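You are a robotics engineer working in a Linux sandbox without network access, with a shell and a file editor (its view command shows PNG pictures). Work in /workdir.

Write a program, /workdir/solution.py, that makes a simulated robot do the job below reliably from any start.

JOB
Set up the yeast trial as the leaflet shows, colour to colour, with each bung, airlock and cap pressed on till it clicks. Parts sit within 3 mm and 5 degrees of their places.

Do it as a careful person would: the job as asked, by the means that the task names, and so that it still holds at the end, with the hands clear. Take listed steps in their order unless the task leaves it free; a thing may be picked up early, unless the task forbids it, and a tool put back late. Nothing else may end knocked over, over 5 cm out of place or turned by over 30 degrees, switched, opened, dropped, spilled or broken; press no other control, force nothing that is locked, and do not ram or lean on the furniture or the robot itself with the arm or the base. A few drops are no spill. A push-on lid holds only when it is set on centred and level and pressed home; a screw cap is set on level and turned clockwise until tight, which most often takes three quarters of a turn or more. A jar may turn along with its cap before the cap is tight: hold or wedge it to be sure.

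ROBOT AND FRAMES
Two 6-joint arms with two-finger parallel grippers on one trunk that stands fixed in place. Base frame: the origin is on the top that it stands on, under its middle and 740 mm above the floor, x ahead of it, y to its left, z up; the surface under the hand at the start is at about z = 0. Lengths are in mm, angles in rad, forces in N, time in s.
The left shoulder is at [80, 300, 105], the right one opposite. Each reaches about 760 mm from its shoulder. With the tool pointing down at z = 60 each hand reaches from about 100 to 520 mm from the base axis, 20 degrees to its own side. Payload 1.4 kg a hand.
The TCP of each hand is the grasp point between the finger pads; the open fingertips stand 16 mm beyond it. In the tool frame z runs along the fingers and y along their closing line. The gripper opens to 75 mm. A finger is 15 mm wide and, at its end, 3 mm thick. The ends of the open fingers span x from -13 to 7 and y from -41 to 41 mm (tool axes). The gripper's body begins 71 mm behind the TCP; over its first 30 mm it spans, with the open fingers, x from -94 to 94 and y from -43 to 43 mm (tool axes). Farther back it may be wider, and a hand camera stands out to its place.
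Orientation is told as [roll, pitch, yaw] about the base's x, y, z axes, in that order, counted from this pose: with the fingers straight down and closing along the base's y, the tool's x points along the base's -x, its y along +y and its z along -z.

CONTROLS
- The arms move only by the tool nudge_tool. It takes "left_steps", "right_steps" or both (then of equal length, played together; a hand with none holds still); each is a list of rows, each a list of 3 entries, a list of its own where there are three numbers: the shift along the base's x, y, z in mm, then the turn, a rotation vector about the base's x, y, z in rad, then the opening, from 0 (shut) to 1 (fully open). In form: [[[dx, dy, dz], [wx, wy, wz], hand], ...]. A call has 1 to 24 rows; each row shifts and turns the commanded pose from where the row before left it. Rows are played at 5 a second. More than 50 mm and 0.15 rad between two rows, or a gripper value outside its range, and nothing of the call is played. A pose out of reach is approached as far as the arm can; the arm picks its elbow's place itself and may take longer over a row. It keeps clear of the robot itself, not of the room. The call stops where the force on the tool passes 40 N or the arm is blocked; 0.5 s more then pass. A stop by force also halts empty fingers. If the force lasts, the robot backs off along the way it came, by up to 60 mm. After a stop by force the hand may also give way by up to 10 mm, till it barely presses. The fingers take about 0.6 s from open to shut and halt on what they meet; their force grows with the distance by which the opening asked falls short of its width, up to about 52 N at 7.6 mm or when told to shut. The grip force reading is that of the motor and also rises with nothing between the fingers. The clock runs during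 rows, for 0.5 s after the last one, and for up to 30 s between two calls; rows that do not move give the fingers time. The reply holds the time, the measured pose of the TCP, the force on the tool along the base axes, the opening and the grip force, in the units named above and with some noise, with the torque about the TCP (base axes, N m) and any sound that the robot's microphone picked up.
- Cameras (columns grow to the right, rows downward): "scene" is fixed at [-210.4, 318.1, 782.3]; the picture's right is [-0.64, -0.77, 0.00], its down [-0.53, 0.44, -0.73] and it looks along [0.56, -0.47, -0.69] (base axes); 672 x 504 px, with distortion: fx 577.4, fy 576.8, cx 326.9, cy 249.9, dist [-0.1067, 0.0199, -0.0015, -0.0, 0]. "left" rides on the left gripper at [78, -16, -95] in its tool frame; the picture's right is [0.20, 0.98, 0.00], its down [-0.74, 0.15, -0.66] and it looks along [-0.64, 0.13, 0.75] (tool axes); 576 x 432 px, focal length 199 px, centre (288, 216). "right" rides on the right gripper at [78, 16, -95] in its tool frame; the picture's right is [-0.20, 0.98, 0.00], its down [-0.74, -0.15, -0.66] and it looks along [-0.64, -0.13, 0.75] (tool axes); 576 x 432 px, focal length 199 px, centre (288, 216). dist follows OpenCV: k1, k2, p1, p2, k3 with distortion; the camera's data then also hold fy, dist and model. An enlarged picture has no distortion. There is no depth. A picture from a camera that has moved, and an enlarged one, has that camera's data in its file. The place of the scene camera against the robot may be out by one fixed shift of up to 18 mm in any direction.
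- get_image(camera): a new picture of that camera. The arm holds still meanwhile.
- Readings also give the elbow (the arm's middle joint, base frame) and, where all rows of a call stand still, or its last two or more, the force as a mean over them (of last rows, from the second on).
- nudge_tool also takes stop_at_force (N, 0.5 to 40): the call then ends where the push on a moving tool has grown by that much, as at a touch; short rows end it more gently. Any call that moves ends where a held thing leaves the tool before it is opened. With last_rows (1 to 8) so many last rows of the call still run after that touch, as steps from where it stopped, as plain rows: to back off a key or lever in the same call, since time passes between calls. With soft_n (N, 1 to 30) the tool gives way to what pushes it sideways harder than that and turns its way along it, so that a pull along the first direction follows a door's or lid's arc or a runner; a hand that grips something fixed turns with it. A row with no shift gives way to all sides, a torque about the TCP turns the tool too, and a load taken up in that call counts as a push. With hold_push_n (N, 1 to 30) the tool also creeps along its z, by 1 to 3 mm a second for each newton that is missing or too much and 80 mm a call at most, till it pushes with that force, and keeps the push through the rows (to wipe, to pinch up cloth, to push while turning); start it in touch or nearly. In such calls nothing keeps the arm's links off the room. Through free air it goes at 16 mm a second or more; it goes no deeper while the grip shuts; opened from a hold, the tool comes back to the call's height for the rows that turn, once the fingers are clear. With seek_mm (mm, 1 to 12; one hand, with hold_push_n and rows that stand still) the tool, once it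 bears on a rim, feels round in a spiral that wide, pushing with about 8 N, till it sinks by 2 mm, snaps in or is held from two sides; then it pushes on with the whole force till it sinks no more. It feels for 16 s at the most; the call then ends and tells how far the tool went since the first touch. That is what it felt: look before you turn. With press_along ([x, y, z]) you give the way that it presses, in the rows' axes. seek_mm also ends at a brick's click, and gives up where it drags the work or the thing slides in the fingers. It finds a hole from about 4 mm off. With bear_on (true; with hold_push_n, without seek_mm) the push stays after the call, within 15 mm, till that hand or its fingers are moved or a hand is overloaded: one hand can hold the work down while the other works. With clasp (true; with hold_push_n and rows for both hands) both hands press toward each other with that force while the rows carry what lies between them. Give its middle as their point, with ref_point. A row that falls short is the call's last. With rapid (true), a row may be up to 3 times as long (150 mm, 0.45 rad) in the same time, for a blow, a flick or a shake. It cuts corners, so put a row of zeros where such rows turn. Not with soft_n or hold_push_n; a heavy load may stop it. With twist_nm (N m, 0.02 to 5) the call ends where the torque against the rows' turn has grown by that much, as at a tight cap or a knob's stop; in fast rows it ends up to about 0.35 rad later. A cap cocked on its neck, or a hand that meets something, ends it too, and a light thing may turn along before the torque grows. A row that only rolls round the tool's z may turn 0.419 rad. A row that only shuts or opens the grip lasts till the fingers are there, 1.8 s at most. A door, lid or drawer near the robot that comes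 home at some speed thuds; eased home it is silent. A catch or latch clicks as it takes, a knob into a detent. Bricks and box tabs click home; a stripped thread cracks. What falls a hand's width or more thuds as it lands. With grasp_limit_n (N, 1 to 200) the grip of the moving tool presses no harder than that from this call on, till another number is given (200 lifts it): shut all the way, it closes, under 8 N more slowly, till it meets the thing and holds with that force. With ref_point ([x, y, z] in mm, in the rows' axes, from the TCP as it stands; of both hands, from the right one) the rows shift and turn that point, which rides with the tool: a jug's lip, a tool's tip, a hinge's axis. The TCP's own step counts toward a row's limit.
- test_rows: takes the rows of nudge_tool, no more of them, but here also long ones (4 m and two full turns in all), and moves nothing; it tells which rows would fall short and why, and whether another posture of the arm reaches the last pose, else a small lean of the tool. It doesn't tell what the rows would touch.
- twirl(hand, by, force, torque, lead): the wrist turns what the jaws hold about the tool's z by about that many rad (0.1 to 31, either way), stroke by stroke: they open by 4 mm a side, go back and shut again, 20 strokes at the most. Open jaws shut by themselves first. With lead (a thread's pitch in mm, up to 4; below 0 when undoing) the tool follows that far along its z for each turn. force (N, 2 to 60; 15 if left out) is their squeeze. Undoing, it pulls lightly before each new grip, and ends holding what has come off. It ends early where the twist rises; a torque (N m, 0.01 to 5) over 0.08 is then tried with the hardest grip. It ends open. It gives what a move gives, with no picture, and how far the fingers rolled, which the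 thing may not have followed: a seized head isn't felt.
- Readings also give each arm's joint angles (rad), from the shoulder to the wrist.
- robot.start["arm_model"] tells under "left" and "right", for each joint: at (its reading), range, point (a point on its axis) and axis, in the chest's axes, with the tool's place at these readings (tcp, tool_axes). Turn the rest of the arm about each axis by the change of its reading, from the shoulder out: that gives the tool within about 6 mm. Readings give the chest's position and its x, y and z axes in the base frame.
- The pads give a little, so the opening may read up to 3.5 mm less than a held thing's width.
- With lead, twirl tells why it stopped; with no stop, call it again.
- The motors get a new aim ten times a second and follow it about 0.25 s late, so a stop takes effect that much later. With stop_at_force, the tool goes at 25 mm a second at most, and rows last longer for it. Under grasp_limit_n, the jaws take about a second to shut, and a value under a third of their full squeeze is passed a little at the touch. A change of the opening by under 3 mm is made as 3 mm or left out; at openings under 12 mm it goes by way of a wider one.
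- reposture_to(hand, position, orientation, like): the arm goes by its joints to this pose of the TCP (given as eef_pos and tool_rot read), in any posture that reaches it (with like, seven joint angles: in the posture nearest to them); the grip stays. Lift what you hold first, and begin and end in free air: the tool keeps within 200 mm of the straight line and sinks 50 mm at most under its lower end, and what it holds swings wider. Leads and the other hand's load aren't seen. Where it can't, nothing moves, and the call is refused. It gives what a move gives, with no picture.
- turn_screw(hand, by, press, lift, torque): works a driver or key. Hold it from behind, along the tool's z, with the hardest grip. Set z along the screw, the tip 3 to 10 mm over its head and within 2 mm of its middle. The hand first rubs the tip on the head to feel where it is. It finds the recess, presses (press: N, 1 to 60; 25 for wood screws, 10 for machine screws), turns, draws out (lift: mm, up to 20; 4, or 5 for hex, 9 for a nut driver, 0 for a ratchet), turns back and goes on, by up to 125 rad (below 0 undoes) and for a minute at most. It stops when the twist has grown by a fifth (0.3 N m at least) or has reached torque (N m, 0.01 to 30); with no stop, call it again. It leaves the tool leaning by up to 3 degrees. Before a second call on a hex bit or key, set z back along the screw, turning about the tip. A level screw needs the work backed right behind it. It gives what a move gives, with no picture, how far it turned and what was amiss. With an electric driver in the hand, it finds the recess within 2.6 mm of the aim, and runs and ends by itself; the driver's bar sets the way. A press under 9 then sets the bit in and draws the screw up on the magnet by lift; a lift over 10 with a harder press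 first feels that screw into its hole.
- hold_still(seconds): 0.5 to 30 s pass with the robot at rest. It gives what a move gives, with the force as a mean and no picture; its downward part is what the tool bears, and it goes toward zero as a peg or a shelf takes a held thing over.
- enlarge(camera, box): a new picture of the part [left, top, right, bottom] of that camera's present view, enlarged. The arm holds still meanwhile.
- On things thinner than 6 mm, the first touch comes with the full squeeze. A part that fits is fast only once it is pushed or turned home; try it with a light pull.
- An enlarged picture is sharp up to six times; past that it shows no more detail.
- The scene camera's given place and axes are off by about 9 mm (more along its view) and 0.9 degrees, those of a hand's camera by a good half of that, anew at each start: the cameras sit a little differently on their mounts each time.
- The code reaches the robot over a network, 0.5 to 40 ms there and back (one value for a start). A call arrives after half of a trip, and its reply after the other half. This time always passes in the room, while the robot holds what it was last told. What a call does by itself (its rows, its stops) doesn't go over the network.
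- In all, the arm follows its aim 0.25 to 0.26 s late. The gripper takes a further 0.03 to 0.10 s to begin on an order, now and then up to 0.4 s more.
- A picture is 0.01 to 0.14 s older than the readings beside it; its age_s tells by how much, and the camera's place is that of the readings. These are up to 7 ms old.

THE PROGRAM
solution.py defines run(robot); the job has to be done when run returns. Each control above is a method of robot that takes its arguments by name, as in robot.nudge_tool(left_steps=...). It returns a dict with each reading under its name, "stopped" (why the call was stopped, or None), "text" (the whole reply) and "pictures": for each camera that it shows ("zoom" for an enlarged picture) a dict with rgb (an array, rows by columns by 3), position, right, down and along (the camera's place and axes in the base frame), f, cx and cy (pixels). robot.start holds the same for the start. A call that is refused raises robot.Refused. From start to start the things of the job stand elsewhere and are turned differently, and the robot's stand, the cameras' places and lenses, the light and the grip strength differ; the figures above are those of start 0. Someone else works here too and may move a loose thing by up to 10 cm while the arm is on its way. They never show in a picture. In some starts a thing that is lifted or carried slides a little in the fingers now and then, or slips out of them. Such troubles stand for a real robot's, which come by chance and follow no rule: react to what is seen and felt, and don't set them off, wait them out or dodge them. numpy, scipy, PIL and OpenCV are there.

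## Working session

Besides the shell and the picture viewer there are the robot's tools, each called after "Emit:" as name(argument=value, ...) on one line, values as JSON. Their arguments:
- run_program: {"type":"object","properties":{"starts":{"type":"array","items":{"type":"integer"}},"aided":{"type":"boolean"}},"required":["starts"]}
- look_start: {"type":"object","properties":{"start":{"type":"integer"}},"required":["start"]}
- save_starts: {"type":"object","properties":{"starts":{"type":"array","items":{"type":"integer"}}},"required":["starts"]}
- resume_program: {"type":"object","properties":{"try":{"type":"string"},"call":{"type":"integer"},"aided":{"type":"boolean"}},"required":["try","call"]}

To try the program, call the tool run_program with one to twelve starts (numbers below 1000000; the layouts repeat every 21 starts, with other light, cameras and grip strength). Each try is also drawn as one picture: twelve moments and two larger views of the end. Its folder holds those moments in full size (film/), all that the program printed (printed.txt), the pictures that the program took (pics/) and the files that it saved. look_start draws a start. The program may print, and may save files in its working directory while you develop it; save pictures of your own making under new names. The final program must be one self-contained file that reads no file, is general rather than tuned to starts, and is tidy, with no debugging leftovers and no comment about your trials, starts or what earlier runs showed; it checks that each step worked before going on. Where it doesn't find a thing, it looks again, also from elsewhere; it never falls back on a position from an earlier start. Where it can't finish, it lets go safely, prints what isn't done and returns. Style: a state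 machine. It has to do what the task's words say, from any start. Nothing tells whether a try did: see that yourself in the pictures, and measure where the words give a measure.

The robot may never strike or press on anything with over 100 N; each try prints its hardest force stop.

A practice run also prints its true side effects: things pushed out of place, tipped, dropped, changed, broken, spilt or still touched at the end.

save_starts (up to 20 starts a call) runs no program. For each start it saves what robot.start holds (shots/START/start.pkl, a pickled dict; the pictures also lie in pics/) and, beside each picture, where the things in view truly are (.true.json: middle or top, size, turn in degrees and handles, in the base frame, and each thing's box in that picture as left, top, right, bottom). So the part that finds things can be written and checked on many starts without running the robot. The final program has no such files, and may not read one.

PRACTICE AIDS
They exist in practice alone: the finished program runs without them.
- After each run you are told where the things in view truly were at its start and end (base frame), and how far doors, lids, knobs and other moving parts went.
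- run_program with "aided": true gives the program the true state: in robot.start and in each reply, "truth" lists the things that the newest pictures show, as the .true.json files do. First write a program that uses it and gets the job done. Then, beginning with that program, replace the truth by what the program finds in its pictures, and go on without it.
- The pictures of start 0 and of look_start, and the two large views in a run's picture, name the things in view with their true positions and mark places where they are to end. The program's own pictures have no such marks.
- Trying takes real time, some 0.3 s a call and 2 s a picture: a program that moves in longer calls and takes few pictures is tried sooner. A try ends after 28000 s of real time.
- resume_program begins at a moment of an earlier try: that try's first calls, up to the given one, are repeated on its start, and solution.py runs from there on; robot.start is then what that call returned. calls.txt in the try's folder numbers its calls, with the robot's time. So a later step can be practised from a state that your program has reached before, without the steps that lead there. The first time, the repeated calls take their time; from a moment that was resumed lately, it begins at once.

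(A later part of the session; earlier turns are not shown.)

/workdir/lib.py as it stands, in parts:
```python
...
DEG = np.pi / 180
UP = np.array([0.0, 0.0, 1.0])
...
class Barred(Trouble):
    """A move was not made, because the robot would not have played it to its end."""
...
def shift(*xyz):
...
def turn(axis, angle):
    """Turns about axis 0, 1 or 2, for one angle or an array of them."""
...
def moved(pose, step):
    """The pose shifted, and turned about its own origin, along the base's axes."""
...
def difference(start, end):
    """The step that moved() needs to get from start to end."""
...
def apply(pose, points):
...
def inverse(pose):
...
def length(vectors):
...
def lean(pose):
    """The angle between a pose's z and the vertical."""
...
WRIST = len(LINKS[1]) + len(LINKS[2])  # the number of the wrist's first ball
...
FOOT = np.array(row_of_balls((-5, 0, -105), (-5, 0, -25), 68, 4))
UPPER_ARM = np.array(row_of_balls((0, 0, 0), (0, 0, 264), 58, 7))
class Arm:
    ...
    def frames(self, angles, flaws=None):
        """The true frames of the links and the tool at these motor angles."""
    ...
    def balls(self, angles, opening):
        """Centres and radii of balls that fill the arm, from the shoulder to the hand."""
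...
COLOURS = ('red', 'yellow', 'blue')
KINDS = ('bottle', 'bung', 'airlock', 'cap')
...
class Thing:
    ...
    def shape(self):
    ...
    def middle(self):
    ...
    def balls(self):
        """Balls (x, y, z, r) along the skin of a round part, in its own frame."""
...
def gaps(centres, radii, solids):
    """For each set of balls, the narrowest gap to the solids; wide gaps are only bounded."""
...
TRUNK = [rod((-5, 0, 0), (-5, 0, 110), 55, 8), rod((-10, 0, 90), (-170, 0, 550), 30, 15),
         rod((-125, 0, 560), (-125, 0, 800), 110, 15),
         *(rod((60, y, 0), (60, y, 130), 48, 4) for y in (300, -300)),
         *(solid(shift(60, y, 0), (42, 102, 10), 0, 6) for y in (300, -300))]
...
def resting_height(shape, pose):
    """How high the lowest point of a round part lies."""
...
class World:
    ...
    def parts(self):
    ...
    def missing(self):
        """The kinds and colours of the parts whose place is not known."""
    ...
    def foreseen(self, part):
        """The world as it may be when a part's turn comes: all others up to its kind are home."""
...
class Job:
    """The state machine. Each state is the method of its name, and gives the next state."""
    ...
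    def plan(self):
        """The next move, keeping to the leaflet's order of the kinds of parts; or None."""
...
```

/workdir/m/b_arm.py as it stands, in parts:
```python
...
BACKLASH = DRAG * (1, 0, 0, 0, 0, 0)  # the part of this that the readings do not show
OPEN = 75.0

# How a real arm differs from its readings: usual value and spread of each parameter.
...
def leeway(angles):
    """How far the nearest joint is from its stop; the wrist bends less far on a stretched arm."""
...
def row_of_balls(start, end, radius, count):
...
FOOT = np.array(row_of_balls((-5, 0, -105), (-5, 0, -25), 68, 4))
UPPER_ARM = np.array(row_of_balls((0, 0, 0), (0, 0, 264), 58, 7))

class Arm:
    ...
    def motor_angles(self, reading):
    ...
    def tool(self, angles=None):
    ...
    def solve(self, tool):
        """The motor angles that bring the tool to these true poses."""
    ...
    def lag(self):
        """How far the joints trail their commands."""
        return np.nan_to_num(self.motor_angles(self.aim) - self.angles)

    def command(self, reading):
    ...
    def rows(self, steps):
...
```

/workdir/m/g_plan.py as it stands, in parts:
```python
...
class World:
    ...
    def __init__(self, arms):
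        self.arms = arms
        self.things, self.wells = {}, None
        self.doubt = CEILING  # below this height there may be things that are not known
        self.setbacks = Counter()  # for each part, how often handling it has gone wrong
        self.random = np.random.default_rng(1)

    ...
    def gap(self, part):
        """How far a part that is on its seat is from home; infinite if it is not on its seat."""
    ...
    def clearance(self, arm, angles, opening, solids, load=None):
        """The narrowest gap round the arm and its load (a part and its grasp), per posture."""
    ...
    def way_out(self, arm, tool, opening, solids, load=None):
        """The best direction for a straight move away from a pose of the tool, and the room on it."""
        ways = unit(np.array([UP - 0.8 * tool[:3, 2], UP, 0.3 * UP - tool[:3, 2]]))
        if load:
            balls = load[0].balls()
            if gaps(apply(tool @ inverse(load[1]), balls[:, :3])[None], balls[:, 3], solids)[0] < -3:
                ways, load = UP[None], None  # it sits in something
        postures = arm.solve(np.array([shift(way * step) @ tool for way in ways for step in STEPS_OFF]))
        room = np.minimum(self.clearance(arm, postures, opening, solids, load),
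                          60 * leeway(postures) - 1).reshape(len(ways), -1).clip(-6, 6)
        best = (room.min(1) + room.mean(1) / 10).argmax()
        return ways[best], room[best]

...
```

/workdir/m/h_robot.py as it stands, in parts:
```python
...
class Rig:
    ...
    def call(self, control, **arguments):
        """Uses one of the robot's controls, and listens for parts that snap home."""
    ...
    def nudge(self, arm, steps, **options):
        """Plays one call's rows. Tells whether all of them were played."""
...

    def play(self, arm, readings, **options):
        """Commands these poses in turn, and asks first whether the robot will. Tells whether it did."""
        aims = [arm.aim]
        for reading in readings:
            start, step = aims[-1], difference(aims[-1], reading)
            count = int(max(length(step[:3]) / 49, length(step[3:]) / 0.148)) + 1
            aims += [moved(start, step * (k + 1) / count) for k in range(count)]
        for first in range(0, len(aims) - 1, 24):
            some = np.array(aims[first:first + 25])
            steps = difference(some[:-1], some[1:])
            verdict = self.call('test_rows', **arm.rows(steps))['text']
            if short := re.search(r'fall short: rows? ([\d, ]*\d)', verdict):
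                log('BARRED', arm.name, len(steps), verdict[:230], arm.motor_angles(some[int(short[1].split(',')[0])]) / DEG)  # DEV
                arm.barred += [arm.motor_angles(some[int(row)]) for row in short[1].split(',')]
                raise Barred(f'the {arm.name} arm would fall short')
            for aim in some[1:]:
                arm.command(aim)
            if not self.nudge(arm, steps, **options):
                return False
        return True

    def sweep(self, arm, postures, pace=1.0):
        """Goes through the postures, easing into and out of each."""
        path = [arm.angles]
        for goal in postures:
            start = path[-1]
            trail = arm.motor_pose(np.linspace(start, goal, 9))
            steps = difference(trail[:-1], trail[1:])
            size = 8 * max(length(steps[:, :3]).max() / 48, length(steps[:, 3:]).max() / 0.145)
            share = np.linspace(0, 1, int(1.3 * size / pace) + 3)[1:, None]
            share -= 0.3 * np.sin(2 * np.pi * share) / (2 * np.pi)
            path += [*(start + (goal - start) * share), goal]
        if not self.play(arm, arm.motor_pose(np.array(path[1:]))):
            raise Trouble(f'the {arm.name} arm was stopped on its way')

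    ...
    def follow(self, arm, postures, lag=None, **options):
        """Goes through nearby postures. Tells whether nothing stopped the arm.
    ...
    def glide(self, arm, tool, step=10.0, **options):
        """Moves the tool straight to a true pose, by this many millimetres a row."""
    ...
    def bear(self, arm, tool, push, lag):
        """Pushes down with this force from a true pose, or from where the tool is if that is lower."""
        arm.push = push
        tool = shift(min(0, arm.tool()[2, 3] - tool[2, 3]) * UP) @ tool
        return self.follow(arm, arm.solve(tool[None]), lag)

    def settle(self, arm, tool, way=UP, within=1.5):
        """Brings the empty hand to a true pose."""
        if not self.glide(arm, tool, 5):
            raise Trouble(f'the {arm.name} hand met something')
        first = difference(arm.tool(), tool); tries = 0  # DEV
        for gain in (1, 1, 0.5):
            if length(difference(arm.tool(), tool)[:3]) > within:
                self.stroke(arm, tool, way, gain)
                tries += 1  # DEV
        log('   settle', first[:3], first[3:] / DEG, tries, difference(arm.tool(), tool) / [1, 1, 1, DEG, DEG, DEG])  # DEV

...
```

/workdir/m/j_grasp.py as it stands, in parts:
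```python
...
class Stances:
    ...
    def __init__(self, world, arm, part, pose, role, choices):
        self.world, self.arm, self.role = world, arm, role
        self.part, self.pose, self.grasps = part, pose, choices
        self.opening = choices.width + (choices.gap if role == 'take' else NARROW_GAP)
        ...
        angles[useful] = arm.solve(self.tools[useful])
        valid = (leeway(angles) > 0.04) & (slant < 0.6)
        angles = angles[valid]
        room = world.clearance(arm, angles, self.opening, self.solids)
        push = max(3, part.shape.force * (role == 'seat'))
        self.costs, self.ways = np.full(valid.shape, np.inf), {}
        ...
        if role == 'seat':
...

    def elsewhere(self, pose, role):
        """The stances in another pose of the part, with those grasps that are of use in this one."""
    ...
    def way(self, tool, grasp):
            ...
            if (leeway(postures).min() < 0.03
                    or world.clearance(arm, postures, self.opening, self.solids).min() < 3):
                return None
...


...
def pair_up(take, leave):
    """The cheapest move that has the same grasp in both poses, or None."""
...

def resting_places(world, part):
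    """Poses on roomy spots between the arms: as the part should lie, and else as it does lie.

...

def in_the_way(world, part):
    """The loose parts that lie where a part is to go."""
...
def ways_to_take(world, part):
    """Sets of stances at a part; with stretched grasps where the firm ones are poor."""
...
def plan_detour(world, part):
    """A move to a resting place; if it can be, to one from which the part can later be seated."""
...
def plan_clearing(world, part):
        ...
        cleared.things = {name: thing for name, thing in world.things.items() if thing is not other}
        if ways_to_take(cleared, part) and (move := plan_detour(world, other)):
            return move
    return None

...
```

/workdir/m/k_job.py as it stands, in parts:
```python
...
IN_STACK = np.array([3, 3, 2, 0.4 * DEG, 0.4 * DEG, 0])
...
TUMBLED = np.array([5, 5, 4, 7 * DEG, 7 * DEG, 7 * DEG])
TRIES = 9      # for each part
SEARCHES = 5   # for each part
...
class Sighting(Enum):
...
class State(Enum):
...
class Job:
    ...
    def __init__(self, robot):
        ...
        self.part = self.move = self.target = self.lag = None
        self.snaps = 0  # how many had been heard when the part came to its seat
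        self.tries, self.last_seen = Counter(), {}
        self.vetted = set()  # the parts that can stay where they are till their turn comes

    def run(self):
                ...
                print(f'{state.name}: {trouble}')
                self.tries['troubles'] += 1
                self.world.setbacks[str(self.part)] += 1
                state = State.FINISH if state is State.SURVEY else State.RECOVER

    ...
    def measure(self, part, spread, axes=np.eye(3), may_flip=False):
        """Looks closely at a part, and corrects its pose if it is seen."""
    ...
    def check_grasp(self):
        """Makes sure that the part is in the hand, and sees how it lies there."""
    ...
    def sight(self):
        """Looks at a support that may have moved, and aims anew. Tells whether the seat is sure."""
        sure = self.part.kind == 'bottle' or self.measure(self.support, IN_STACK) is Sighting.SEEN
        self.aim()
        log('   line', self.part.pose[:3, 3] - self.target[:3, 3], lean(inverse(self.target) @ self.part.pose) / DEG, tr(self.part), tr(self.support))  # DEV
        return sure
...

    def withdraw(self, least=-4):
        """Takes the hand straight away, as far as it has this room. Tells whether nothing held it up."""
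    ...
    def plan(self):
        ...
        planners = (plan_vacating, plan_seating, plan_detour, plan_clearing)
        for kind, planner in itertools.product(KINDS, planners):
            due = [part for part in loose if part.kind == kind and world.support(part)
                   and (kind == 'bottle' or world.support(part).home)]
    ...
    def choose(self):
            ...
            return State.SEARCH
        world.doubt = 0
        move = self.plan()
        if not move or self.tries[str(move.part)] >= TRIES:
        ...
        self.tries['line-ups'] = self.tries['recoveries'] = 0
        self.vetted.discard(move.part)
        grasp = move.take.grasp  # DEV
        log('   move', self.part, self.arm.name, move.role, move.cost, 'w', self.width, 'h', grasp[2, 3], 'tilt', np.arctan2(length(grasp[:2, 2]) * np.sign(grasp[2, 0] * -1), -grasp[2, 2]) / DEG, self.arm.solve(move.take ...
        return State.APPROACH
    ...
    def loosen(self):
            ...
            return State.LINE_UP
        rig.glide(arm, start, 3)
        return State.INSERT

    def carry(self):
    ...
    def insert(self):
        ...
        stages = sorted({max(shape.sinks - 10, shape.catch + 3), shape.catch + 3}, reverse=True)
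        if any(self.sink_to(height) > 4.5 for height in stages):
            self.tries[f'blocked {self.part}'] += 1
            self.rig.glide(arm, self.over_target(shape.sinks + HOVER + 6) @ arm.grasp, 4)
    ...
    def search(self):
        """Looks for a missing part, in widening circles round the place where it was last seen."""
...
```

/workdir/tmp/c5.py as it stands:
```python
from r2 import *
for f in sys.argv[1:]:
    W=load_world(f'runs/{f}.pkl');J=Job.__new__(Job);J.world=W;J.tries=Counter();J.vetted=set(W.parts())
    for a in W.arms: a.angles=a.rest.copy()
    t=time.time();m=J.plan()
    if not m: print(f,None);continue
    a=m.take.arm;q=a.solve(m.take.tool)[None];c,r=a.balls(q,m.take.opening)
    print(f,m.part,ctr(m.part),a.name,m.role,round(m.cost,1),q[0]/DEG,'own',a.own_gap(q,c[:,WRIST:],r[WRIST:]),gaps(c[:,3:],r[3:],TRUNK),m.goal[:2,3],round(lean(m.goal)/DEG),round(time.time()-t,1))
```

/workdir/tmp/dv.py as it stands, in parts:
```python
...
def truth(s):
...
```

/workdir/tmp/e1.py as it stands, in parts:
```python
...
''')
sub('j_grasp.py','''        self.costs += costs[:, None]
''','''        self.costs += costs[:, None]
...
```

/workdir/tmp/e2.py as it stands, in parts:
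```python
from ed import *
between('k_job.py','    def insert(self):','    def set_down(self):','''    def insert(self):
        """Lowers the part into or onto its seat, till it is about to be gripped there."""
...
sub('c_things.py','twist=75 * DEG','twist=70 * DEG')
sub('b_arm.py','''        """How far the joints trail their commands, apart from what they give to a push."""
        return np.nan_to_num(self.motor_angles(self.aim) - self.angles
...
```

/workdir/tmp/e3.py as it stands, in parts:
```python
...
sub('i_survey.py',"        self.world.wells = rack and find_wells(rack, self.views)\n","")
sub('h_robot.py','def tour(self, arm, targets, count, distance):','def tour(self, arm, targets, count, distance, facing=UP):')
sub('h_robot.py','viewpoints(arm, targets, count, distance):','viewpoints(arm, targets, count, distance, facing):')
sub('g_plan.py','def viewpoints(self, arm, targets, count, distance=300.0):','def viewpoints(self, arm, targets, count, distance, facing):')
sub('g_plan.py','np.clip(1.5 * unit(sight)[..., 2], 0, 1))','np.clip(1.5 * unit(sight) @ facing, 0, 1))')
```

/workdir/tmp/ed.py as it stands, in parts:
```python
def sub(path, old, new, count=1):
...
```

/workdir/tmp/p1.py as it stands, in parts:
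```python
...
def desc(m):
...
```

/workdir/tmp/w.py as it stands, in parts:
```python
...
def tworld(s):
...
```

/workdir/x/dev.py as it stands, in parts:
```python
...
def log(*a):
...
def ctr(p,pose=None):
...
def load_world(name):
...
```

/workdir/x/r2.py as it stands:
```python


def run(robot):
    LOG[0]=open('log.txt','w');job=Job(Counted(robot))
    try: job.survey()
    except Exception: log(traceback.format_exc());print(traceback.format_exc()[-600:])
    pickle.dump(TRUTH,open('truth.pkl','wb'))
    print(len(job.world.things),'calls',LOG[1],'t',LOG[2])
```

```bash
cd /workdir && grep -h BARRED runs/039*/log.txt | cut -c1-130,270-400 | head -30; cat > tmp/d10.py <<'E'
from w import *
W=load_world('runs/039_start168/state.pkl');a=W.arms[1]
for q in ([-77.,-4.5,48.4,63.3,11.,29.],[-72.6,-8.8,48.7,63.8,7.4,27.7],[-87.2,-3.5,45.4,69.6,14.7,29.5],[-93.6,-0.5,43.7,72.4,17.8,27.6],[-67.8,-5.8,46.9,64.1,6.8,20.2],[-59.1,-10.7,50.7,57.4,3.2,23.8]):
    q=np.array([q])*DEG;c,r=a.balls(q,57);F=apply(a.foot,FOOT[:,:3]);U=apply(a.frames(q)[0,1],UPPER_ARM[:,:3])
    g=[cdist(c[0,WRIST:],X)-r[WRIST:,None]-R for X,R in ((F,68),(U,58))]
    print([ (x.min().round(1),np.unravel_index(x.argmin(),x.shape)) for x in g],len(r)-WRIST, c[0,-1])
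E
./py tmp/d10.py
```

```text
[904 1004s] BARRED right 3 right hand would fall short: row 3 (row 3: joint 4 at its end (1 is at the shoulder); short by 4.0 mm a3 -18.8  87.9   7.  -16.7]
[1030 1150s] BARRED right 24 right hand would fall short: row 23 (row 23: the arm can't take that pose from this posture; short by0.4 -55.3  64.4 -12.4  15.1]
[204 318s] BARRED right 5 right hand would fall short: row 5 (row 5: the arm would meet the robot's body; short by 5.0 mm and 0.0   48.4  63.3  11.   29. ]
[215 329s] BARRED right 5 right hand would fall short: row 4, 5 (row 4: the arm would meet the robot's body; short by 5.0 mm and 0  48.7  63.8   7.4  27.7]
[223 340s] BARRED right 3 right hand would fall short: row 3 (row 3: the arm would meet the robot's body; short by 3.0 mm and 0.0   45.4  69.6  14.7  29.5]
[231 348s] BARRED right 3 right hand would fall short: row 2, 3 (row 2: the arm would meet the robot's body; short by 5.0 mm and 0
[(np.float64(21.6), (np.int64(107), np.int64(3))), (np.float64(11.7), (np.int64(107), np.int64(0)))] 142 [ 169.1 -360.   163.9]
[(np.float64(20.9), (np.int64(106), np.int64(3))), (np.float64(10.0), (np.int64(107), np.int64(0)))] 142 [ 165.8 -344.1  164.1]
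[(np.float64(19.4), (np.int64(106), np.int64(3))), (np.float64(7.0), (np.int64(107), np.int64(0)))] 142 [ 159.6 -383.9  187. ]
[(np.float64(21.1), (np.int64(106), np.int64(3))), (np.float64(9.1), (np.int64(106), np.int64(0)))] 142 [ 147.3 -400.5  196.6]
[(np.float64(25.3), (np.int64(60), np.int64(1))), (np.float64(9.0), (np.int64(141), np.int64(1)))] 142 [ 155.6 -341.   164.6]
[(np.float64(35.8), (np.int64(107), np.int64(3))), (np.float64(10.1), (np.int64(141), np.int64(1)))] 142 [ 162.6 -321.4  142.8]
```

```bash
cd /workdir && grep -n -A8 "def table_grid" m/*.py; grep -n "REACH" m/*.py | head -3; cat tmp/p1.py; cat > tmp/d11.py <<'E'
from w import *
P=np.array([[*t['centre'][:2]] for s in range(20) for n,t in truth(s).items() if n.split()[0] in COLOURS]);print(P.min(0),P.max(0))
d=np.minimum(length(P-(60,300)),length(P-(60,-300)));print(np.sort(d)[::-1][:40].round())
for s in range(20):
    for n,t in truth(s).items():
        c=np.array(t['centre'][:2]);dd=min(length(c-(60,300)),length(c-(60,-300)))
        if n.split()[0] in COLOURS and dd>600: print(s,n,c,round(dd))
E
./py tmp/d11.py
```

```text
m/f_find.py:10:def table_grid(step):
m/f_find.py-11-    x, y = np.meshgrid(np.arange(-80, 860, step), np.arange(-800, 600, step))
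m/f_find.py-12-    return np.stack([x, y, 0 * x], -1).astype(float)
m/f_find.py-13-
m/f_find.py-14-
m/f_find.py-15-def in_reach(points):
m/f_find.py-16-    return np.hypot(points[..., 0] - 60, np.abs(points[..., 1]) - 300) < REACH
m/f_find.py-17-
m/f_find.py-18-
m/f_find.py:7:REACH = 800.0
m/f_find.py:16:    return np.hypot(points[..., 0] - 60, np.abs(points[..., 1]) - 300) < REACH
m/i_survey.py:43:            own = targets[(length(targets - arm.foot[:3, 3]) < REACH)
from r2 import *
def desc(m):
    g=m.take.grasp
    al=np.degrees(np.arctan2(length(g[:2,2])*np.sign(-g[2,0]),-g[2,2]))
    x='' if m.role=='seat' else f" w{m.take.width} h{g[2,3]:.0f} {m.part.kind} @{m.goal[0,3]:.0f},{m.goal[1,3]:.0f}"
    return f"{m.take.arm.name[0]}{al:.0f}{dict(seat='',leave='>')[m.role]}({m.cost:.0f}{x})"
for s in map(int,sys.argv[1:]):
    W=real(s) if s>100 else tworld(s);out=[];t0=time.time()
    if s==114: W.wells={c:shift(x*np.sign(W.wells['red'][0,3] or 1),0,WELL_FLOOR) for c,x in zip(COLOURS,(95,0,-95))}
    J=Job.__new__(Job);J.world=W;J.tries=Counter();J.vetted=set()
    for k,c in W.missing():
        p=W.things[f'{c} {k}']=Thing(k,c,shift(-300,0,0));J.vetted.add(p)
    for i in range(24):
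        for p in W.parts():
            if p.pose[0,3]<-299 and (p.kind=='bottle' or W.support(p).home): p.pose=W.seat(p);p.home=True
        m=J.plan()
        if m is None: break
        J.vetted.discard(m.part)
        out.append(m.part.colour[0]+':'+desc(m));m.part.pose=m.goal;m.part.home=m.role=='seat'
    print(s,' '.join(out),'LEFT',[str(p) for p in W.parts() if not p.home],round(time.time()-t0),flush=True)
[  -3. -691.] [781. 386.]
[722. 699. 698. 697. 679. 657. 635. 625. 611. 595. 577. 569. 568. 567. 557. 557. 555. 548. 547. 545. 542. 537. 533. 530. 529. 528. 527. 523. 516. 514. 512. 512. 512. 510. 507. 507. 505. 504. 502. 498.]
0 yellow bung [656. 113.] 625
8 red cap [755. 243.] 697
8 yellow airlock [716. -58.] 699
11 blue airlock [ 757. -342.] 698
13 red airlock [ 738. -345.] 679
14 yellow bottle [655.  77.] 635
18 blue bung [594.  -4.] 611
19 red cap [ 704. -171.] 657
19 yellow airlock [ 781. -328.] 722
```

```bash
cd /workdir && cat > tmp/e.py <<'E'
from ed import *
# own body
sub('b_arm.py',"UPPER_ARM = np.array(row_of_balls((0, 0, 0), (0, 0, 264), 58, 7))","UPPER_ARM = np.array(row_of_balls((0, 0, 0), (0, 0, 264), 58, 7) + [(0, 0, 0, 69)])")
# lag near the straight elbow
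sub('b_arm.py',"OPEN = 75.0\n","""STRAIGHT = -55 * DEG  # from here on the elbow is so straight that a pose hardly tells its angle
ELBOW_FLEX = np.array([0, -0.49, 1, -0.51, 0, 0])  # the motion that a pose then does not show
OPEN = 75.0
""")
sub('b_arm.py',"""        return np.nan_to_num(self.motor_angles(self.aim) - self.angles)
""","""        lag = np.nan_to_num(self.motor_angles(self.aim) - self.angles)
        return lag - lag[2] * ELBOW_FLEX * (self.angles[2] < STRAIGHT)
""")
sub('h_robot.py',"""            if length(difference(arm.tool(), tool)[:3]) > within:""","""            if length(difference(arm.tool(), tool)[:3]) > within + 2 * (arm.angles[2] < STRAIGHT):""")
# no asking while pressing
between('h_robot.py',"    def play(self","    def sweep(self",'''    def ask(self, arm, aims):
        """Makes sure that the robot will take the arm through these poses."""
        verdict = self.call('test_rows', **arm.rows(difference(aims[:-1], aims[1:])))['text']
        if short := re.search(r'fall short: rows? ([\\d, ]*\\d)', verdict):
            log('BARRED', arm.name, len(aims), verdict[:230], arm.motor_angles(aims[int(short[1].split(',')[0])]) / DEG)  # DEV
            arm.barred += [arm.motor_angles(aims[int(row)]) for row in short[1].split(',')]
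            raise Barred(f'the {arm.name} arm would fall short')

    def play(self, arm, readings, ask=True, **options):
        """Commands these poses in turn. Tells whether all of them were played."""
        aims = [arm.aim]
        for reading in readings:
            start, step = aims[-1], difference(aims[-1], reading)
            count = int(max(length(step[:3]) / 49, length(step[3:]) / 0.148)) + 1
            aims += [moved(start, step * (k + 1) / count) for k in range(count)]
        for first in range(0, len(aims) - 1, 24):
            some = np.array(aims[first:first + 25])
            if ask:
                self.ask(arm, some)
            for aim in some[1:]:
                arm.command(aim)
            if not self.nudge(arm, difference(some[:-1], some[1:]), **options):
                return False
        return True

''')
sub('h_robot.py','''        """Pushes down with this force from a true pose, or from where the tool is if that is lower."""
''','''        """Pushes down with this force from a true pose, or from where the tool is if that is lower.

        No other call comes between two pushes, since only the reply to a move tells of sounds.
        """
''')
sub('h_robot.py',"return self.follow(arm, arm.solve(tool[None]), lag)","return self.follow(arm, arm.solve(tool[None]), lag, ask=False)")
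# daring
sub('g_plan.py',"""        self.setbacks = Counter()""","""        self.daring = 0.0  # how much of the usual margin a grasp may do without
        self.setbacks = Counter()""")
sub('g_plan.py',"""        room = np.minimum(self.clearance(arm, postures, opening, solids, load),
""","""        room = np.minimum(self.clearance(arm, postures, opening, solids, load) + self.daring,
""")
sub('j_grasp.py',"""        room = world.clearance(arm, angles, self.opening, self.solids)
""","""        room = world.clearance(arm, angles, self.opening, self.solids) + world.daring
""")
sub('j_grasp.py',"""self.opening, self.solids).min() < 3):""","""self.opening, self.solids).min() < 3 - world.daring):""")
sub('j_grasp.py',"""        valid = (leeway(angles) > 0.04) & (slant < 0.6)
""","""        valid = (leeway(angles) > 0.04) & (slant < 0.6 + 0.1 * world.daring)
""")
between('j_grasp.py',"def resting_places(","def in_the_way(",'''def roomy_spots(world, part):
    """Free spots on the table: between the arms, and then part of the way there from a far part."""
    solids = TRUNK + [each for thing in world.things.values() for each in thing.solids()
                      if all(thing is not arm.held for arm in world.arms)]
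    spots = np.array(list(itertools.product(range(160, 701, 30), range(-450, 451, 30), [0.0])))
    room = gaps(spots[:, None] + 15 * UP, 0, solids)
    foot = min((arm.foot[:3, 3] for arm in world.arms), key=lambda foot: length(foot - part.middle))
    gain = length((part.middle - foot)[:2]) - length((spots - foot)[:, :2])
    between = (spots[:, 0] < 470) & (np.abs(spots[:, 1]) < 370)
    for allowed, ideal, count in ((between, (300, 0, 0), 8), (~between & (gain > 50), part.middle, 4)):
        worth = np.minimum(room, 100) - 0.15 * length(spots - ideal)
        allowed = allowed & (room > 58)
        for _ in range(count):
            if allowed.any():
                spot = spots[allowed][worth[allowed].argmax()]
                allowed &= length(spots - spot) > 110
                yield spot


def resting_places(world, part):
    """Poses on roomy spots: as the part should lie, and else as it does lie.

    A part that is upside down is turned over in two moves, so it should lie on its side.
    """
    lying = part.kind == 'airlock' or (part.kind != 'bottle' and lean(part.pose) > 135 * DEG)
    tilts = [lying * np.pi / 2]
    if abs(lean(part.pose) - tilts[0]) > 20 * DEG and not any(arm.held for arm in world.arms):
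        tilts.append(lean(part.pose))
    for spot, tilt in itertools.product(roomy_spots(world, part), tilts):
        for yaw in range(0, 360, 30) if np.sin(tilt) > 0.2 else (0,):
            pose = shift(spot) @ turn(2, yaw * DEG) @ turn(1, tilt) @ shift(0, 0, -part.shape.height / 2)
            yield shift(0, 0, -resting_height(part.shape, pose)) @ pose


''')
sub('k_job.py',"""        for kind, planner in itertools.product(KINDS, planners):
            due =""","""        for kind, daring, planner in itertools.product(KINDS, (0, 4, 8), planners):
            world.daring = daring
            due =""")
sub('k_job.py',"        world.doubt = 0\n","        world.doubt = world.daring = 0\n")
sub('k_job.py',"self.arm.name, move.role, move.cost,","self.arm.name, move.role, move.cost, world.daring,")
# tries
sub('k_job.py',"TRIES = 9      # for each part","TRIES = 12     # for each part")
sub('k_job.py',"""                self.tries['troubles'] += 1
""","""                self.tries['troubles'] += 1
                self.tries[str(self.part)] -= isinstance(trouble, Barred)
""")
# cocked parts, unheard snaps
sub('k_job.py',"""    def withdraw(self""",'''    def cocked(self):
        """Whether a part that is held lightly has caught on its seat's rim and tipped."""
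        if self.part.kind not in ('bung', 'cap'):
            return False
        self.check_grasp()
        return lean(inverse(self.target) @ self.part.pose) > 6 * DEG

    def withdraw(self''')
sub('k_job.py',"for height in stages):\n","for height in stages) or self.cocked():\n")
sub('k_job.py',"""        self.snaps = 0  # how many had been heard when the part came to its seat
""","""        self.snaps = 0  # how many had been heard when the part came to its seat
        self.fast = False  # whether the part has stood a pull, and lifted its support
""")
sub('k_job.py',"""        self.vetted.discard(move.part)
""","""        self.fast = False
        self.vetted.discard(move.part)
""")
sub('k_job.py',"""        rig.glide(arm, start, 3)
        return State.INSERT
""","""        self.fast = True
        rig.glide(arm, start, 3)
        return State.INSERT
""")
sub('k_job.py',"""            self.measure(self.support, IN_STACK)
        if seating""","""            self.measure(self.support, IN_STACK)
            part.home = self.fast and sighting is Sighting.SEEN and self.world.gap(part) < 0.5
        if seating""")
E
PYTHONPATH=tmp python3 tmp/e.py; python3 build.py x/dev.py x/r1.py; ./py tmp/c5.py 039_start187/state1070 039_start155/state928 039_start176/state936 039_start168/state193
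```

```text
039_start187/state1070 yellow cap [ 189.2 -239.1    8.6] lean 0.3 right leave 10.6 [ 15.9 -16.5  52.9  57.3  -2.4  36. ] own [15.7] [30.8] [190.  60.] 0 21.1
039_start155/state928 yellow airlock [744.4 -46.6  16.9] lean 90.0 right leave 17.9 [ 21.9  74.3 -58.8  23.4  -9.1  96.2] own [195.8] [155.2] [ 318.  -128.1] 90 28.1
039_start176/state936 red cap [697.9 297.7   7.5] lean 0.0 left leave 16.0 [ -8.4  64.5 -53.5  44.5  34.6 -37. ] own [200.4] [173.8] [340. -90.] 0 6.1
039_start168/state193 red bottle [ 459.8 -102.    64.4] lean 0.0 right seat 1.5 [27.1  9.4 10.1 28.4 -0.9  2. ] own [188.2] [54.5] [ 371.2 -103.4] 0 0.9
```

```bash
cd /workdir && cat > tmp/e.py <<'E'
from ed import *
sub('j_grasp.py',"""        if ways_to_take(cleared, part) and (move := plan_detour(world, other)):
            return move
""","""        if plan_detour(cleared, part) and (move := plan_detour(world, other)):
            return move
""")
E
PYTHONPATH=tmp python3 tmp/e.py; python3 build.py x/dev.py x/r1.py; cat > tmp/d4.py <<'E'
from r2 import *
f,name=sys.argv[1:3]
W=load_world(f'runs/{f}.pkl');p=W.things[name];print(ctr(p))
for a in W.arms: a.angles=a.rest.copy()
for W.daring in (0,4):
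  for take in ways_to_take(W,p):
    idx=np.nonzero(np.isfinite(take.costs.min(1)))[0];print(take.arm.name,len(idx))
    for s in roomy_spots(W,p):
        out=[]
        for yaw in range(0,360,30):
            pose=shift(s)@turn(2,yaw*DEG)@turn(1,np.pi/2)@shift(0,0,-44);pose=shift(0,0,17)@pose
            L=take.elsewhere(pose,'leave');m=pair_up(take,L)
            out.append(f'{np.isfinite(L.costs).sum()}/{m and round(m.cost)}')
        print(s,out)
E
./py tmp/d4.py 039_start187/state "yellow airlock"
```

```text
[ 797.9 -325.5   15.1] lean 90.0
right 4
[160.  30.   0.] ['0/None', '0/None', '0/None', '0/None', '0/None', '0/None', '0/None', '0/None', '0/None', '0/None', '0/None', '0/None']
[ 280. -300.    0.] ['0/None', '0/None', '0/None', '0/None', '0/None', '0/None', '0/None', '0/None', '0/None', '0/None', '0/None', '0/None']
[160. 150.   0.] ['0/None', '0/None', '0/None', '0/None', '0/None', '0/None', '0/None', '0/None', '0/None', '0/None', '0/None', '0/None']
[340. 360.   0.] ['0/None', '0/None', '0/None', '0/None', '0/None', '0/None', '0/None', '0/None', '0/None', '0/None', '0/None', '0/None']
[ 700. -450.    0.] ['0/None', '0/None', '0/None', '0/None', '0/None', '0/None', '0/None', '0/None', '0/None', '0/None', '0/None', '0/None']
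[ 580. -450.    0.] ['0/None', '0/None', '0/None', '0/None', '0/None', '0/None', '0/None', '0/None', '0/None', '0/None', '0/None', '0/None']
[ 280. -450.    0.] ['0/None', '0/None', '0/None', '0/None', '0/None', '0/None', '0/None', '0/None', '0/None', '0/None', '0/None', '0/None']
[ 400. -450.    0.] ['0/None', '0/None', '0/None', '0/None', '0/None', '0/None', '0/None', '0/None', '0/None', '0/None', '0/None', '0/None']
right 6
[160.  30.   0.] ['0/None', '0/None', '0/None', '0/None', '0/None', '0/None', '0/None', '0/None', '4/24', '0/None', '0/None', '0/None']
[ 280. -300.    0.] ['0/None', '0/None', '0/None', '0/None', '0/None', '4/25', '0/None', '0/None', '8/24', '0/None', '0/None', '0/None']
[160. 150.   0.] ['0/None', '0/None', '0/None', '0/None', '0/None', '0/None', '0/None', '0/None', '0/None', '8/20', '0/None', '0/None']
[340. 360.   0.] ['0/None', '0/None', '0/None', '0/None', '0/None', '0/None', '0/None', '4/20', '0/None', '0/None', '0/None', '0/None']
[ 700. -450.    0.] ['0/None', '0/None', '0/None', '0/None', '9/20', '11/20', '11/20', '4/24', '0/None', '0/None', '0/None', '0/None']
[ 580. -450.    0.] ['0/None', '0/None', '0/None', '8/24', '11/20', '11/20', '11/20', '11/20', '1/33', '0/None', '0/None', '0/None']
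[ 280. -450.    0.] ['0/None', '0/None', '0/None', '11/20', '6/24', '0/None', '11/20', '9/23', '0/None', '0/None', '0/None', '0/None']
[ 400. -450.    0.] ['0/None', '0/None', '0/None', '0/None', '11/20', '11/20', '11/20', '11/20', '0/None', '0/None', '0/None', '0/None']
```

```bash
cd /workdir && cat > tmp/mc.py <<'E'
from w import *
from p1 import desc
R=np.random.default_rng(int(sys.argv[1]));files={}
for f in sorted(glob.glob('runs/03[2-9]_*/state.pkl')): files[int(f.split('start')[1].split('/')[0])%21]=f
for it in range(int(sys.argv[2])):
    s=int(R.integers(20));W=load_world(files[s]) if s in files else tworld(s)
    if W.missing(): continue
    for a in W.arms: a.angles=a.rest.copy()
    p=R.choice(W.parts());W=W.foreseen(p);old=p.pose
    sol=TRUNK+[e for t in W.things.values() if t is not p for e in t.solids()];b=p.balls()
    for k in range(100):
        an=R.uniform(0,7);d=R.uniform(60,100)
        p.pose=shift(d*np.cos(an),d*np.sin(an),0)@moved(old,np.r_[0,0,0,0,0,R.uniform(-.35,.35)])
        if gaps(apply(p.pose,b[:,:3])[None],b[:,3],sol)[0]>12: break
    else: continue
    J=Job.__new__(Job);J.world=W;J.tries=Counter();J.vetted=set(W.parts());out=[];t0=time.time();start=p.middle.round();P0=p.pose
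    for i in range(5):
        W.daring=0;m=J.plan()
        if m is None or KINDS.index(m.part.kind)>KINDS.index(p.kind) and m.role=='seat': break
        out.append(f'{m.part.colour[0]}{m.part.kind[:2]}:{desc(m)}d{W.daring}');m.part.pose=m.goal;m.part.home=m.role=='seat'
        if p.home: break
    print('OK' if p.home else 'FAIL',s,s in files,p,start,P0[:3,2].round(1),' '.join(out),round(time.time()-t0),flush=True)
    if not p.home: pickle.dump((s,files.get(s),str(p),P0),open(f'tmp/mcfail_{sys.argv[1]}_{it}.pkl','wb'))
E
sed -i 's/^for s in map(int,sys.argv\[1:\]):/for s in map(int,sys.argv[1:] if __name__=="__main__" else []):/' tmp/p1.py; cp lib.py tmp/lib_mc.py; (nohup nice ./py tmp/mc.py 1 500 > tmp/mc1.txt 2>&1 &) ; sleep 60; cat tmp/mc1.txt; rm -f resume.txt; cat x/r1.py
```

```text
OK 9 False yellow bung [123. 117.  21.] [0. 0. 1.] ybu:r20(3)d0 1
OK 4 True red cap [ 548. -542.    8.] [0. 0. 1.] rca:r30(4)d0 0
OK 16 False yellow bung [152. 144.  21.] [0. 0. 1.] ybu:r20(3)d0 1
OK 2 False red cap [ 603. -495.    8.] [0. 0. 1.] rca:r30(4)d0 0
OK 14 True red bung [317. 127.  21.] [-0. -0.  1.] rbu:r20(3)d0 1
OK 8 True yellow cap [ 539. -103.    8.] [0. 0. 1.] yca:r50(7)d0 0
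OK 8 True red bottle [107. -15.  60.] [-0.  0.  1.] rbo:l30(2)d0 0
OK 9 False yellow airlock [ 348. -477.   17.] [-0.6 -0.8  0. ] yai:r90(4)d0 0
OK 6 False blue airlock [ 262. -661.   17.] [-0.6  0.8  0. ] bai:r-50(6)d0 0
OK 1 True red bung [511. 151.  21.] [-0.  0.  1.] rbu:l20(3)d0 1
OK 17 True red airlock [ 227. -633.   14.] [ 1.  -0.3  0. ] rai:r90(4)d0 0
OK 16 False yellow airlock [ 507. -274.   17.] [-1.   0.3  0. ] yai:r-80(10)d0 0
OK 9 False blue bottle [204.  40.  60.] [0. 0. 1.] bbo:r40(2)d0 0
OK 9 False yellow cap [ 264. -339.    8.] [0. 0. 1.] yca:r30(4)d0 0
OK 17 True red airlock [ 330. -541.   14.] [ 1.  -0.1  0. ] rai:r90(4)d0 0
OK 0 True blue bottle [514. 176.  60.] [-0. -0.  1.] bbo:r60(2)d0 0
OK 12 True red cap [ 497. -190.    8.] [0. 0. 1.] rca:r30(4)d0 0
OK 2 False red bung [387. 376.  21.] [0. 0. 1.] rbu:l20(3)d0 0
OK 3 True blue bottle [542.  21.  60.] [0. 0. 1.] bbo:r50(2)d0 0
OK 9 False yellow airlock [ 205. -466.   17.] [-0.2 -1.   0. ] yai:r90(4)d0 0
OK 13 True blue bottle [304.  91.  60.] [0. 0. 1.] bbo:r40(2)d0 0
OK 2 False yellow bottle [ 261. -114.   60.] [0. 0. 1.] ybo:l40(2)d0 0
OK 14 True red cap [ 321. -768.    8.] [ 0. -0.  1.] rca:r30(4)d0 0
OK 3 True blue bung [320.  39.  21.] [-0.  0.  1.] bbu:r20(3)d0 1
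OK 19 True blue bottle [ 287. -167.   60.] [ 0. -0.  1.] bbo:r40(2)d0 0
OK 11 True red airlock [465.  55.  16.] [ 1.  -0.2 -0. ] rai:l100(5)d0 0
OK 18 True red bung [287. 111.  21.] [-0.  0.  1.] rbu:r20(3)d0 1
OK 12 True blue airlock [ 241. -440.   17.] [-0.3  1.  -0. ] bai:r60(6)d0 0
OK 18 True yellow bottle [479. -56.  60.] [ 0. -0.  1.] ybo:r40(2)d0 0
OK 19 True blue cap [ 342. -457.    8.] [ 0. -0.  1.] bca:r40(4)d0 0
OK 10 True red cap [ 231. -518.    8.] [ 0. -0.  1.] rca:r30(3)d0 0
OK 0 True blue cap [ 183. -447.    9.] [ 0. -0.  1.] bca:r30(4)d0 0
OK 12 True yellow bottle [449.  -5.  60.] [0. 0. 1.] ybo:r40(2)d0 0
OK 10 True red bottle [546.  24.  60.] [0. 0. 1.] rbo:l50(2)d0 0
OK 13 True yellow airlock [ 513. -290.   16.] [ 1.  -0.2  0. ] yai:r100(5)d0 0
OK 8 True red bung [154. -53.  21.] [ 0. -0.  1.] rbu:l20(3)d0 1
OK 12 True yellow airlock [ 280. -459.   15.] [-0.4 -0.9 -0. ] yai:r90(4)d0 0
OK 4 True blue bung [ 511. -246.   21.] [0. 0. 1.] bbu:r10(3)d0 1
OK 17 True red bottle [184.  -5.  60.] [-0.  0.  1.] rbo:r30(2)d0 0
OK 18 True blue bottle [ 132. -132.   60.] [-0. -0.  1.] yai:r110>(12 w34 h72 airlock @318,52)d0 bbo:r20(2)d0 3
OK 12 True red bung [ 301. -117.   21.] [ 0. -0.  1.] rbu:r30(4)d0 1
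OK 9 False red bottle [326. -34.  60.] [0. 0. 1.] rbo:l40(2)d0 0
OK 3 True red airlock [ 247. -510.   17.] [-0.2  1.   0. ] rai:r-50(6)d0 0
OK 2 False red bung [418. 356.  21.] [0. 0. 1.] rbu:l20(3)d0 0
OK 5 True red bung [541.  19.  21.] [-0.  0.  1.] rbu:l30(4)d0 0
OK 9 False blue airlock [ 497. -141.   17.] [-1.   0.2  0. ] bai:r-60(6)d0 0
OK 8 True red bottle [202.  92.  60.] [-0.  0.  1.] rbo:r40(2)d0 0
OK 9 False yellow bung [131. 129.  21.] [0. 0. 1.] ybu:r20(3)d0 1
OK 11 True red bottle [338. 144.  60.] [0. 0. 1.] rbo:r40(2)d0 0
OK 8 True red cap [673. 278.   8.] [0. 0. 1.] rca:l44>(17 w41 h20 cap @340,-90)d4 rca:l30(3)d0 6
OK 3 True yellow cap [218. -90.   8.] [0. 0. 1.] yca:r30(3)d0 1
OK 1 True red bottle [586. 414.  60.] [0. 0. 1.] rbo:l40(2)d0 0
OK 16 False yellow bung [270.  34.  21.] [0. 0. 1.] ybu:r10(3)d0 1
OK 8 True blue bung [374. 170.  21.] [-0.  0.  1.] bbu:l30(4)d0 1
OK 7 True blue bung [451. 189.  21.] [0. 0. 1.] bbu:r40(4)d0 0
OK 19 True red airlock [ 502. -321.   16.] [ 0.7 -0.7  0. ] rai:r100(5)d0 0
OK 9 False yellow bung [142. 101.  21.] [0. 0. 1.] ybu:r10(3)d0 1
OK 4 True red airlock [ 276. -525.   16.] [-0.8  0.5  0. ] rai:r-50(6)d0 0
OK 14 True yellow bung [456.  76.  21.] [-0. -0.  1.] ybu:r20(3)d0 0
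OK 2 False blue bung [536.  98.  21.] [0. 0. 1.] bbu:r40(4)d0 0
OK 8 True red bung [155.  -0.  21.] [ 0. -0.  1.] rbu:l20(3)d0 1
OK 10 True blue bung [417. 125.  21.] [-0.  0.  1.] bbu:r30(3)d0 1
OK 0 True blue cap [ 156. -308.    9.] [-0. -0.  1.] bca:l48>(14 w41 h20 cap @280,60)d0 bca:r30(3)d0 7
OK 5 True yellow cap [ 516. -541.    7.] [ 0. -0.  1.] yca:r30(4)d0 0
OK 18 True yellow bottle [ 466. -230.   60.] [ 0. -0.  1.] ybo:r40(2)d0 0
OK 2 False blue bottle [271.   4.  60.] [0. 0. 1.] bbo:r40(2)d0 0
OK 16 False yellow bung [172.  26.  21.] [0. 0. 1.] ybu:r10(3)d0 1
OK 4 True yellow airlock [ 162. -373.   16.] [0. 1. 0.] yai:r-120>(11 w34 h56 airlock @318,38)d0 yai:r90(4)d0 3
OK 15 True red airlock [ 337. -434.   16.] [ 0.4  0.9 -0. ] rai:r90(4)d0 0
OK 5 True blue bung [360. 129.  21.] [-0.  0.  1.] bbu:r20(3)d0 0
OK 7 True blue cap [ 601. -507.    8.] [ 0. -0.  1.] bca:r30(4)d0 0
OK 4 True yellow bottle [217. -51.  60.] [0. 0. 1.] ybo:r30(2)d0 0
OK 18 True blue bung [683.  40.  21.] [ 0. -0.  1.] bbu:l50>(10 w38 h28 bung @280,60)d0 bbu:r20(3)d0 2
OK 11 True blue bottle [333. 165.  60.] [-0.  0.  1.] bbo:r50(2)d0 0
OK 6 False blue bung [264.  18.  21.] [0. 0. 1.] bbu:r10(3)d0 1
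OK 13 True red bung [126.  26.  21.] [-0.  0.  1.] rbu:r20(3)d0 1
OK 19 True yellow bung [ 45. 145.  21.] [0. 0. 1.] ybu:r40(4)d0 1
OK 12 True blue bung [265.  66.  21.] [-0. -0.  1.] bbu:r20(3)d0 1
OK 17 True yellow airlock [ 178. -362.   16.] [-0.6  0.8  0. ] yai:r-120>(11 w34 h56 airlock @206,60)d0 yai:l90(4)d0 4
OK 2 False yellow bung [216. -36.  21.] [0. 0. 1.] ybu:r20(3)d0 1
OK 19 True red bung [318. 342.  21.] [-0. -0.  1.] rbu:l40(4)d0 1


def run(robot):
    LOG[0]=open('log.txt','w');opts=open('/workdir/resume.txt').read().split() if robot.start['time_s']>0 else []
    job=resumed(robot,opts[0]) if opts else Job(Counted(robot))
    if len(opts)>1:
        choose=job.choose
        def limited():
            s=choose()
            return State.DONE if s is State.APPROACH and job.part.kind not in opts[1:] else s
        job.choose=limited
    try: job.run()
    except Exception: log(traceback.format_exc());print(traceback.format_exc()[-600:])
    pickle.dump(TRACE,open('trace.pkl','wb'))
    print('home',sum(p.home for p in job.world.parts()),'snaps',job.rig.snaps,'troubles',job.tries['troubles'],'calls',LOG[1],'t',LOG[2])
```

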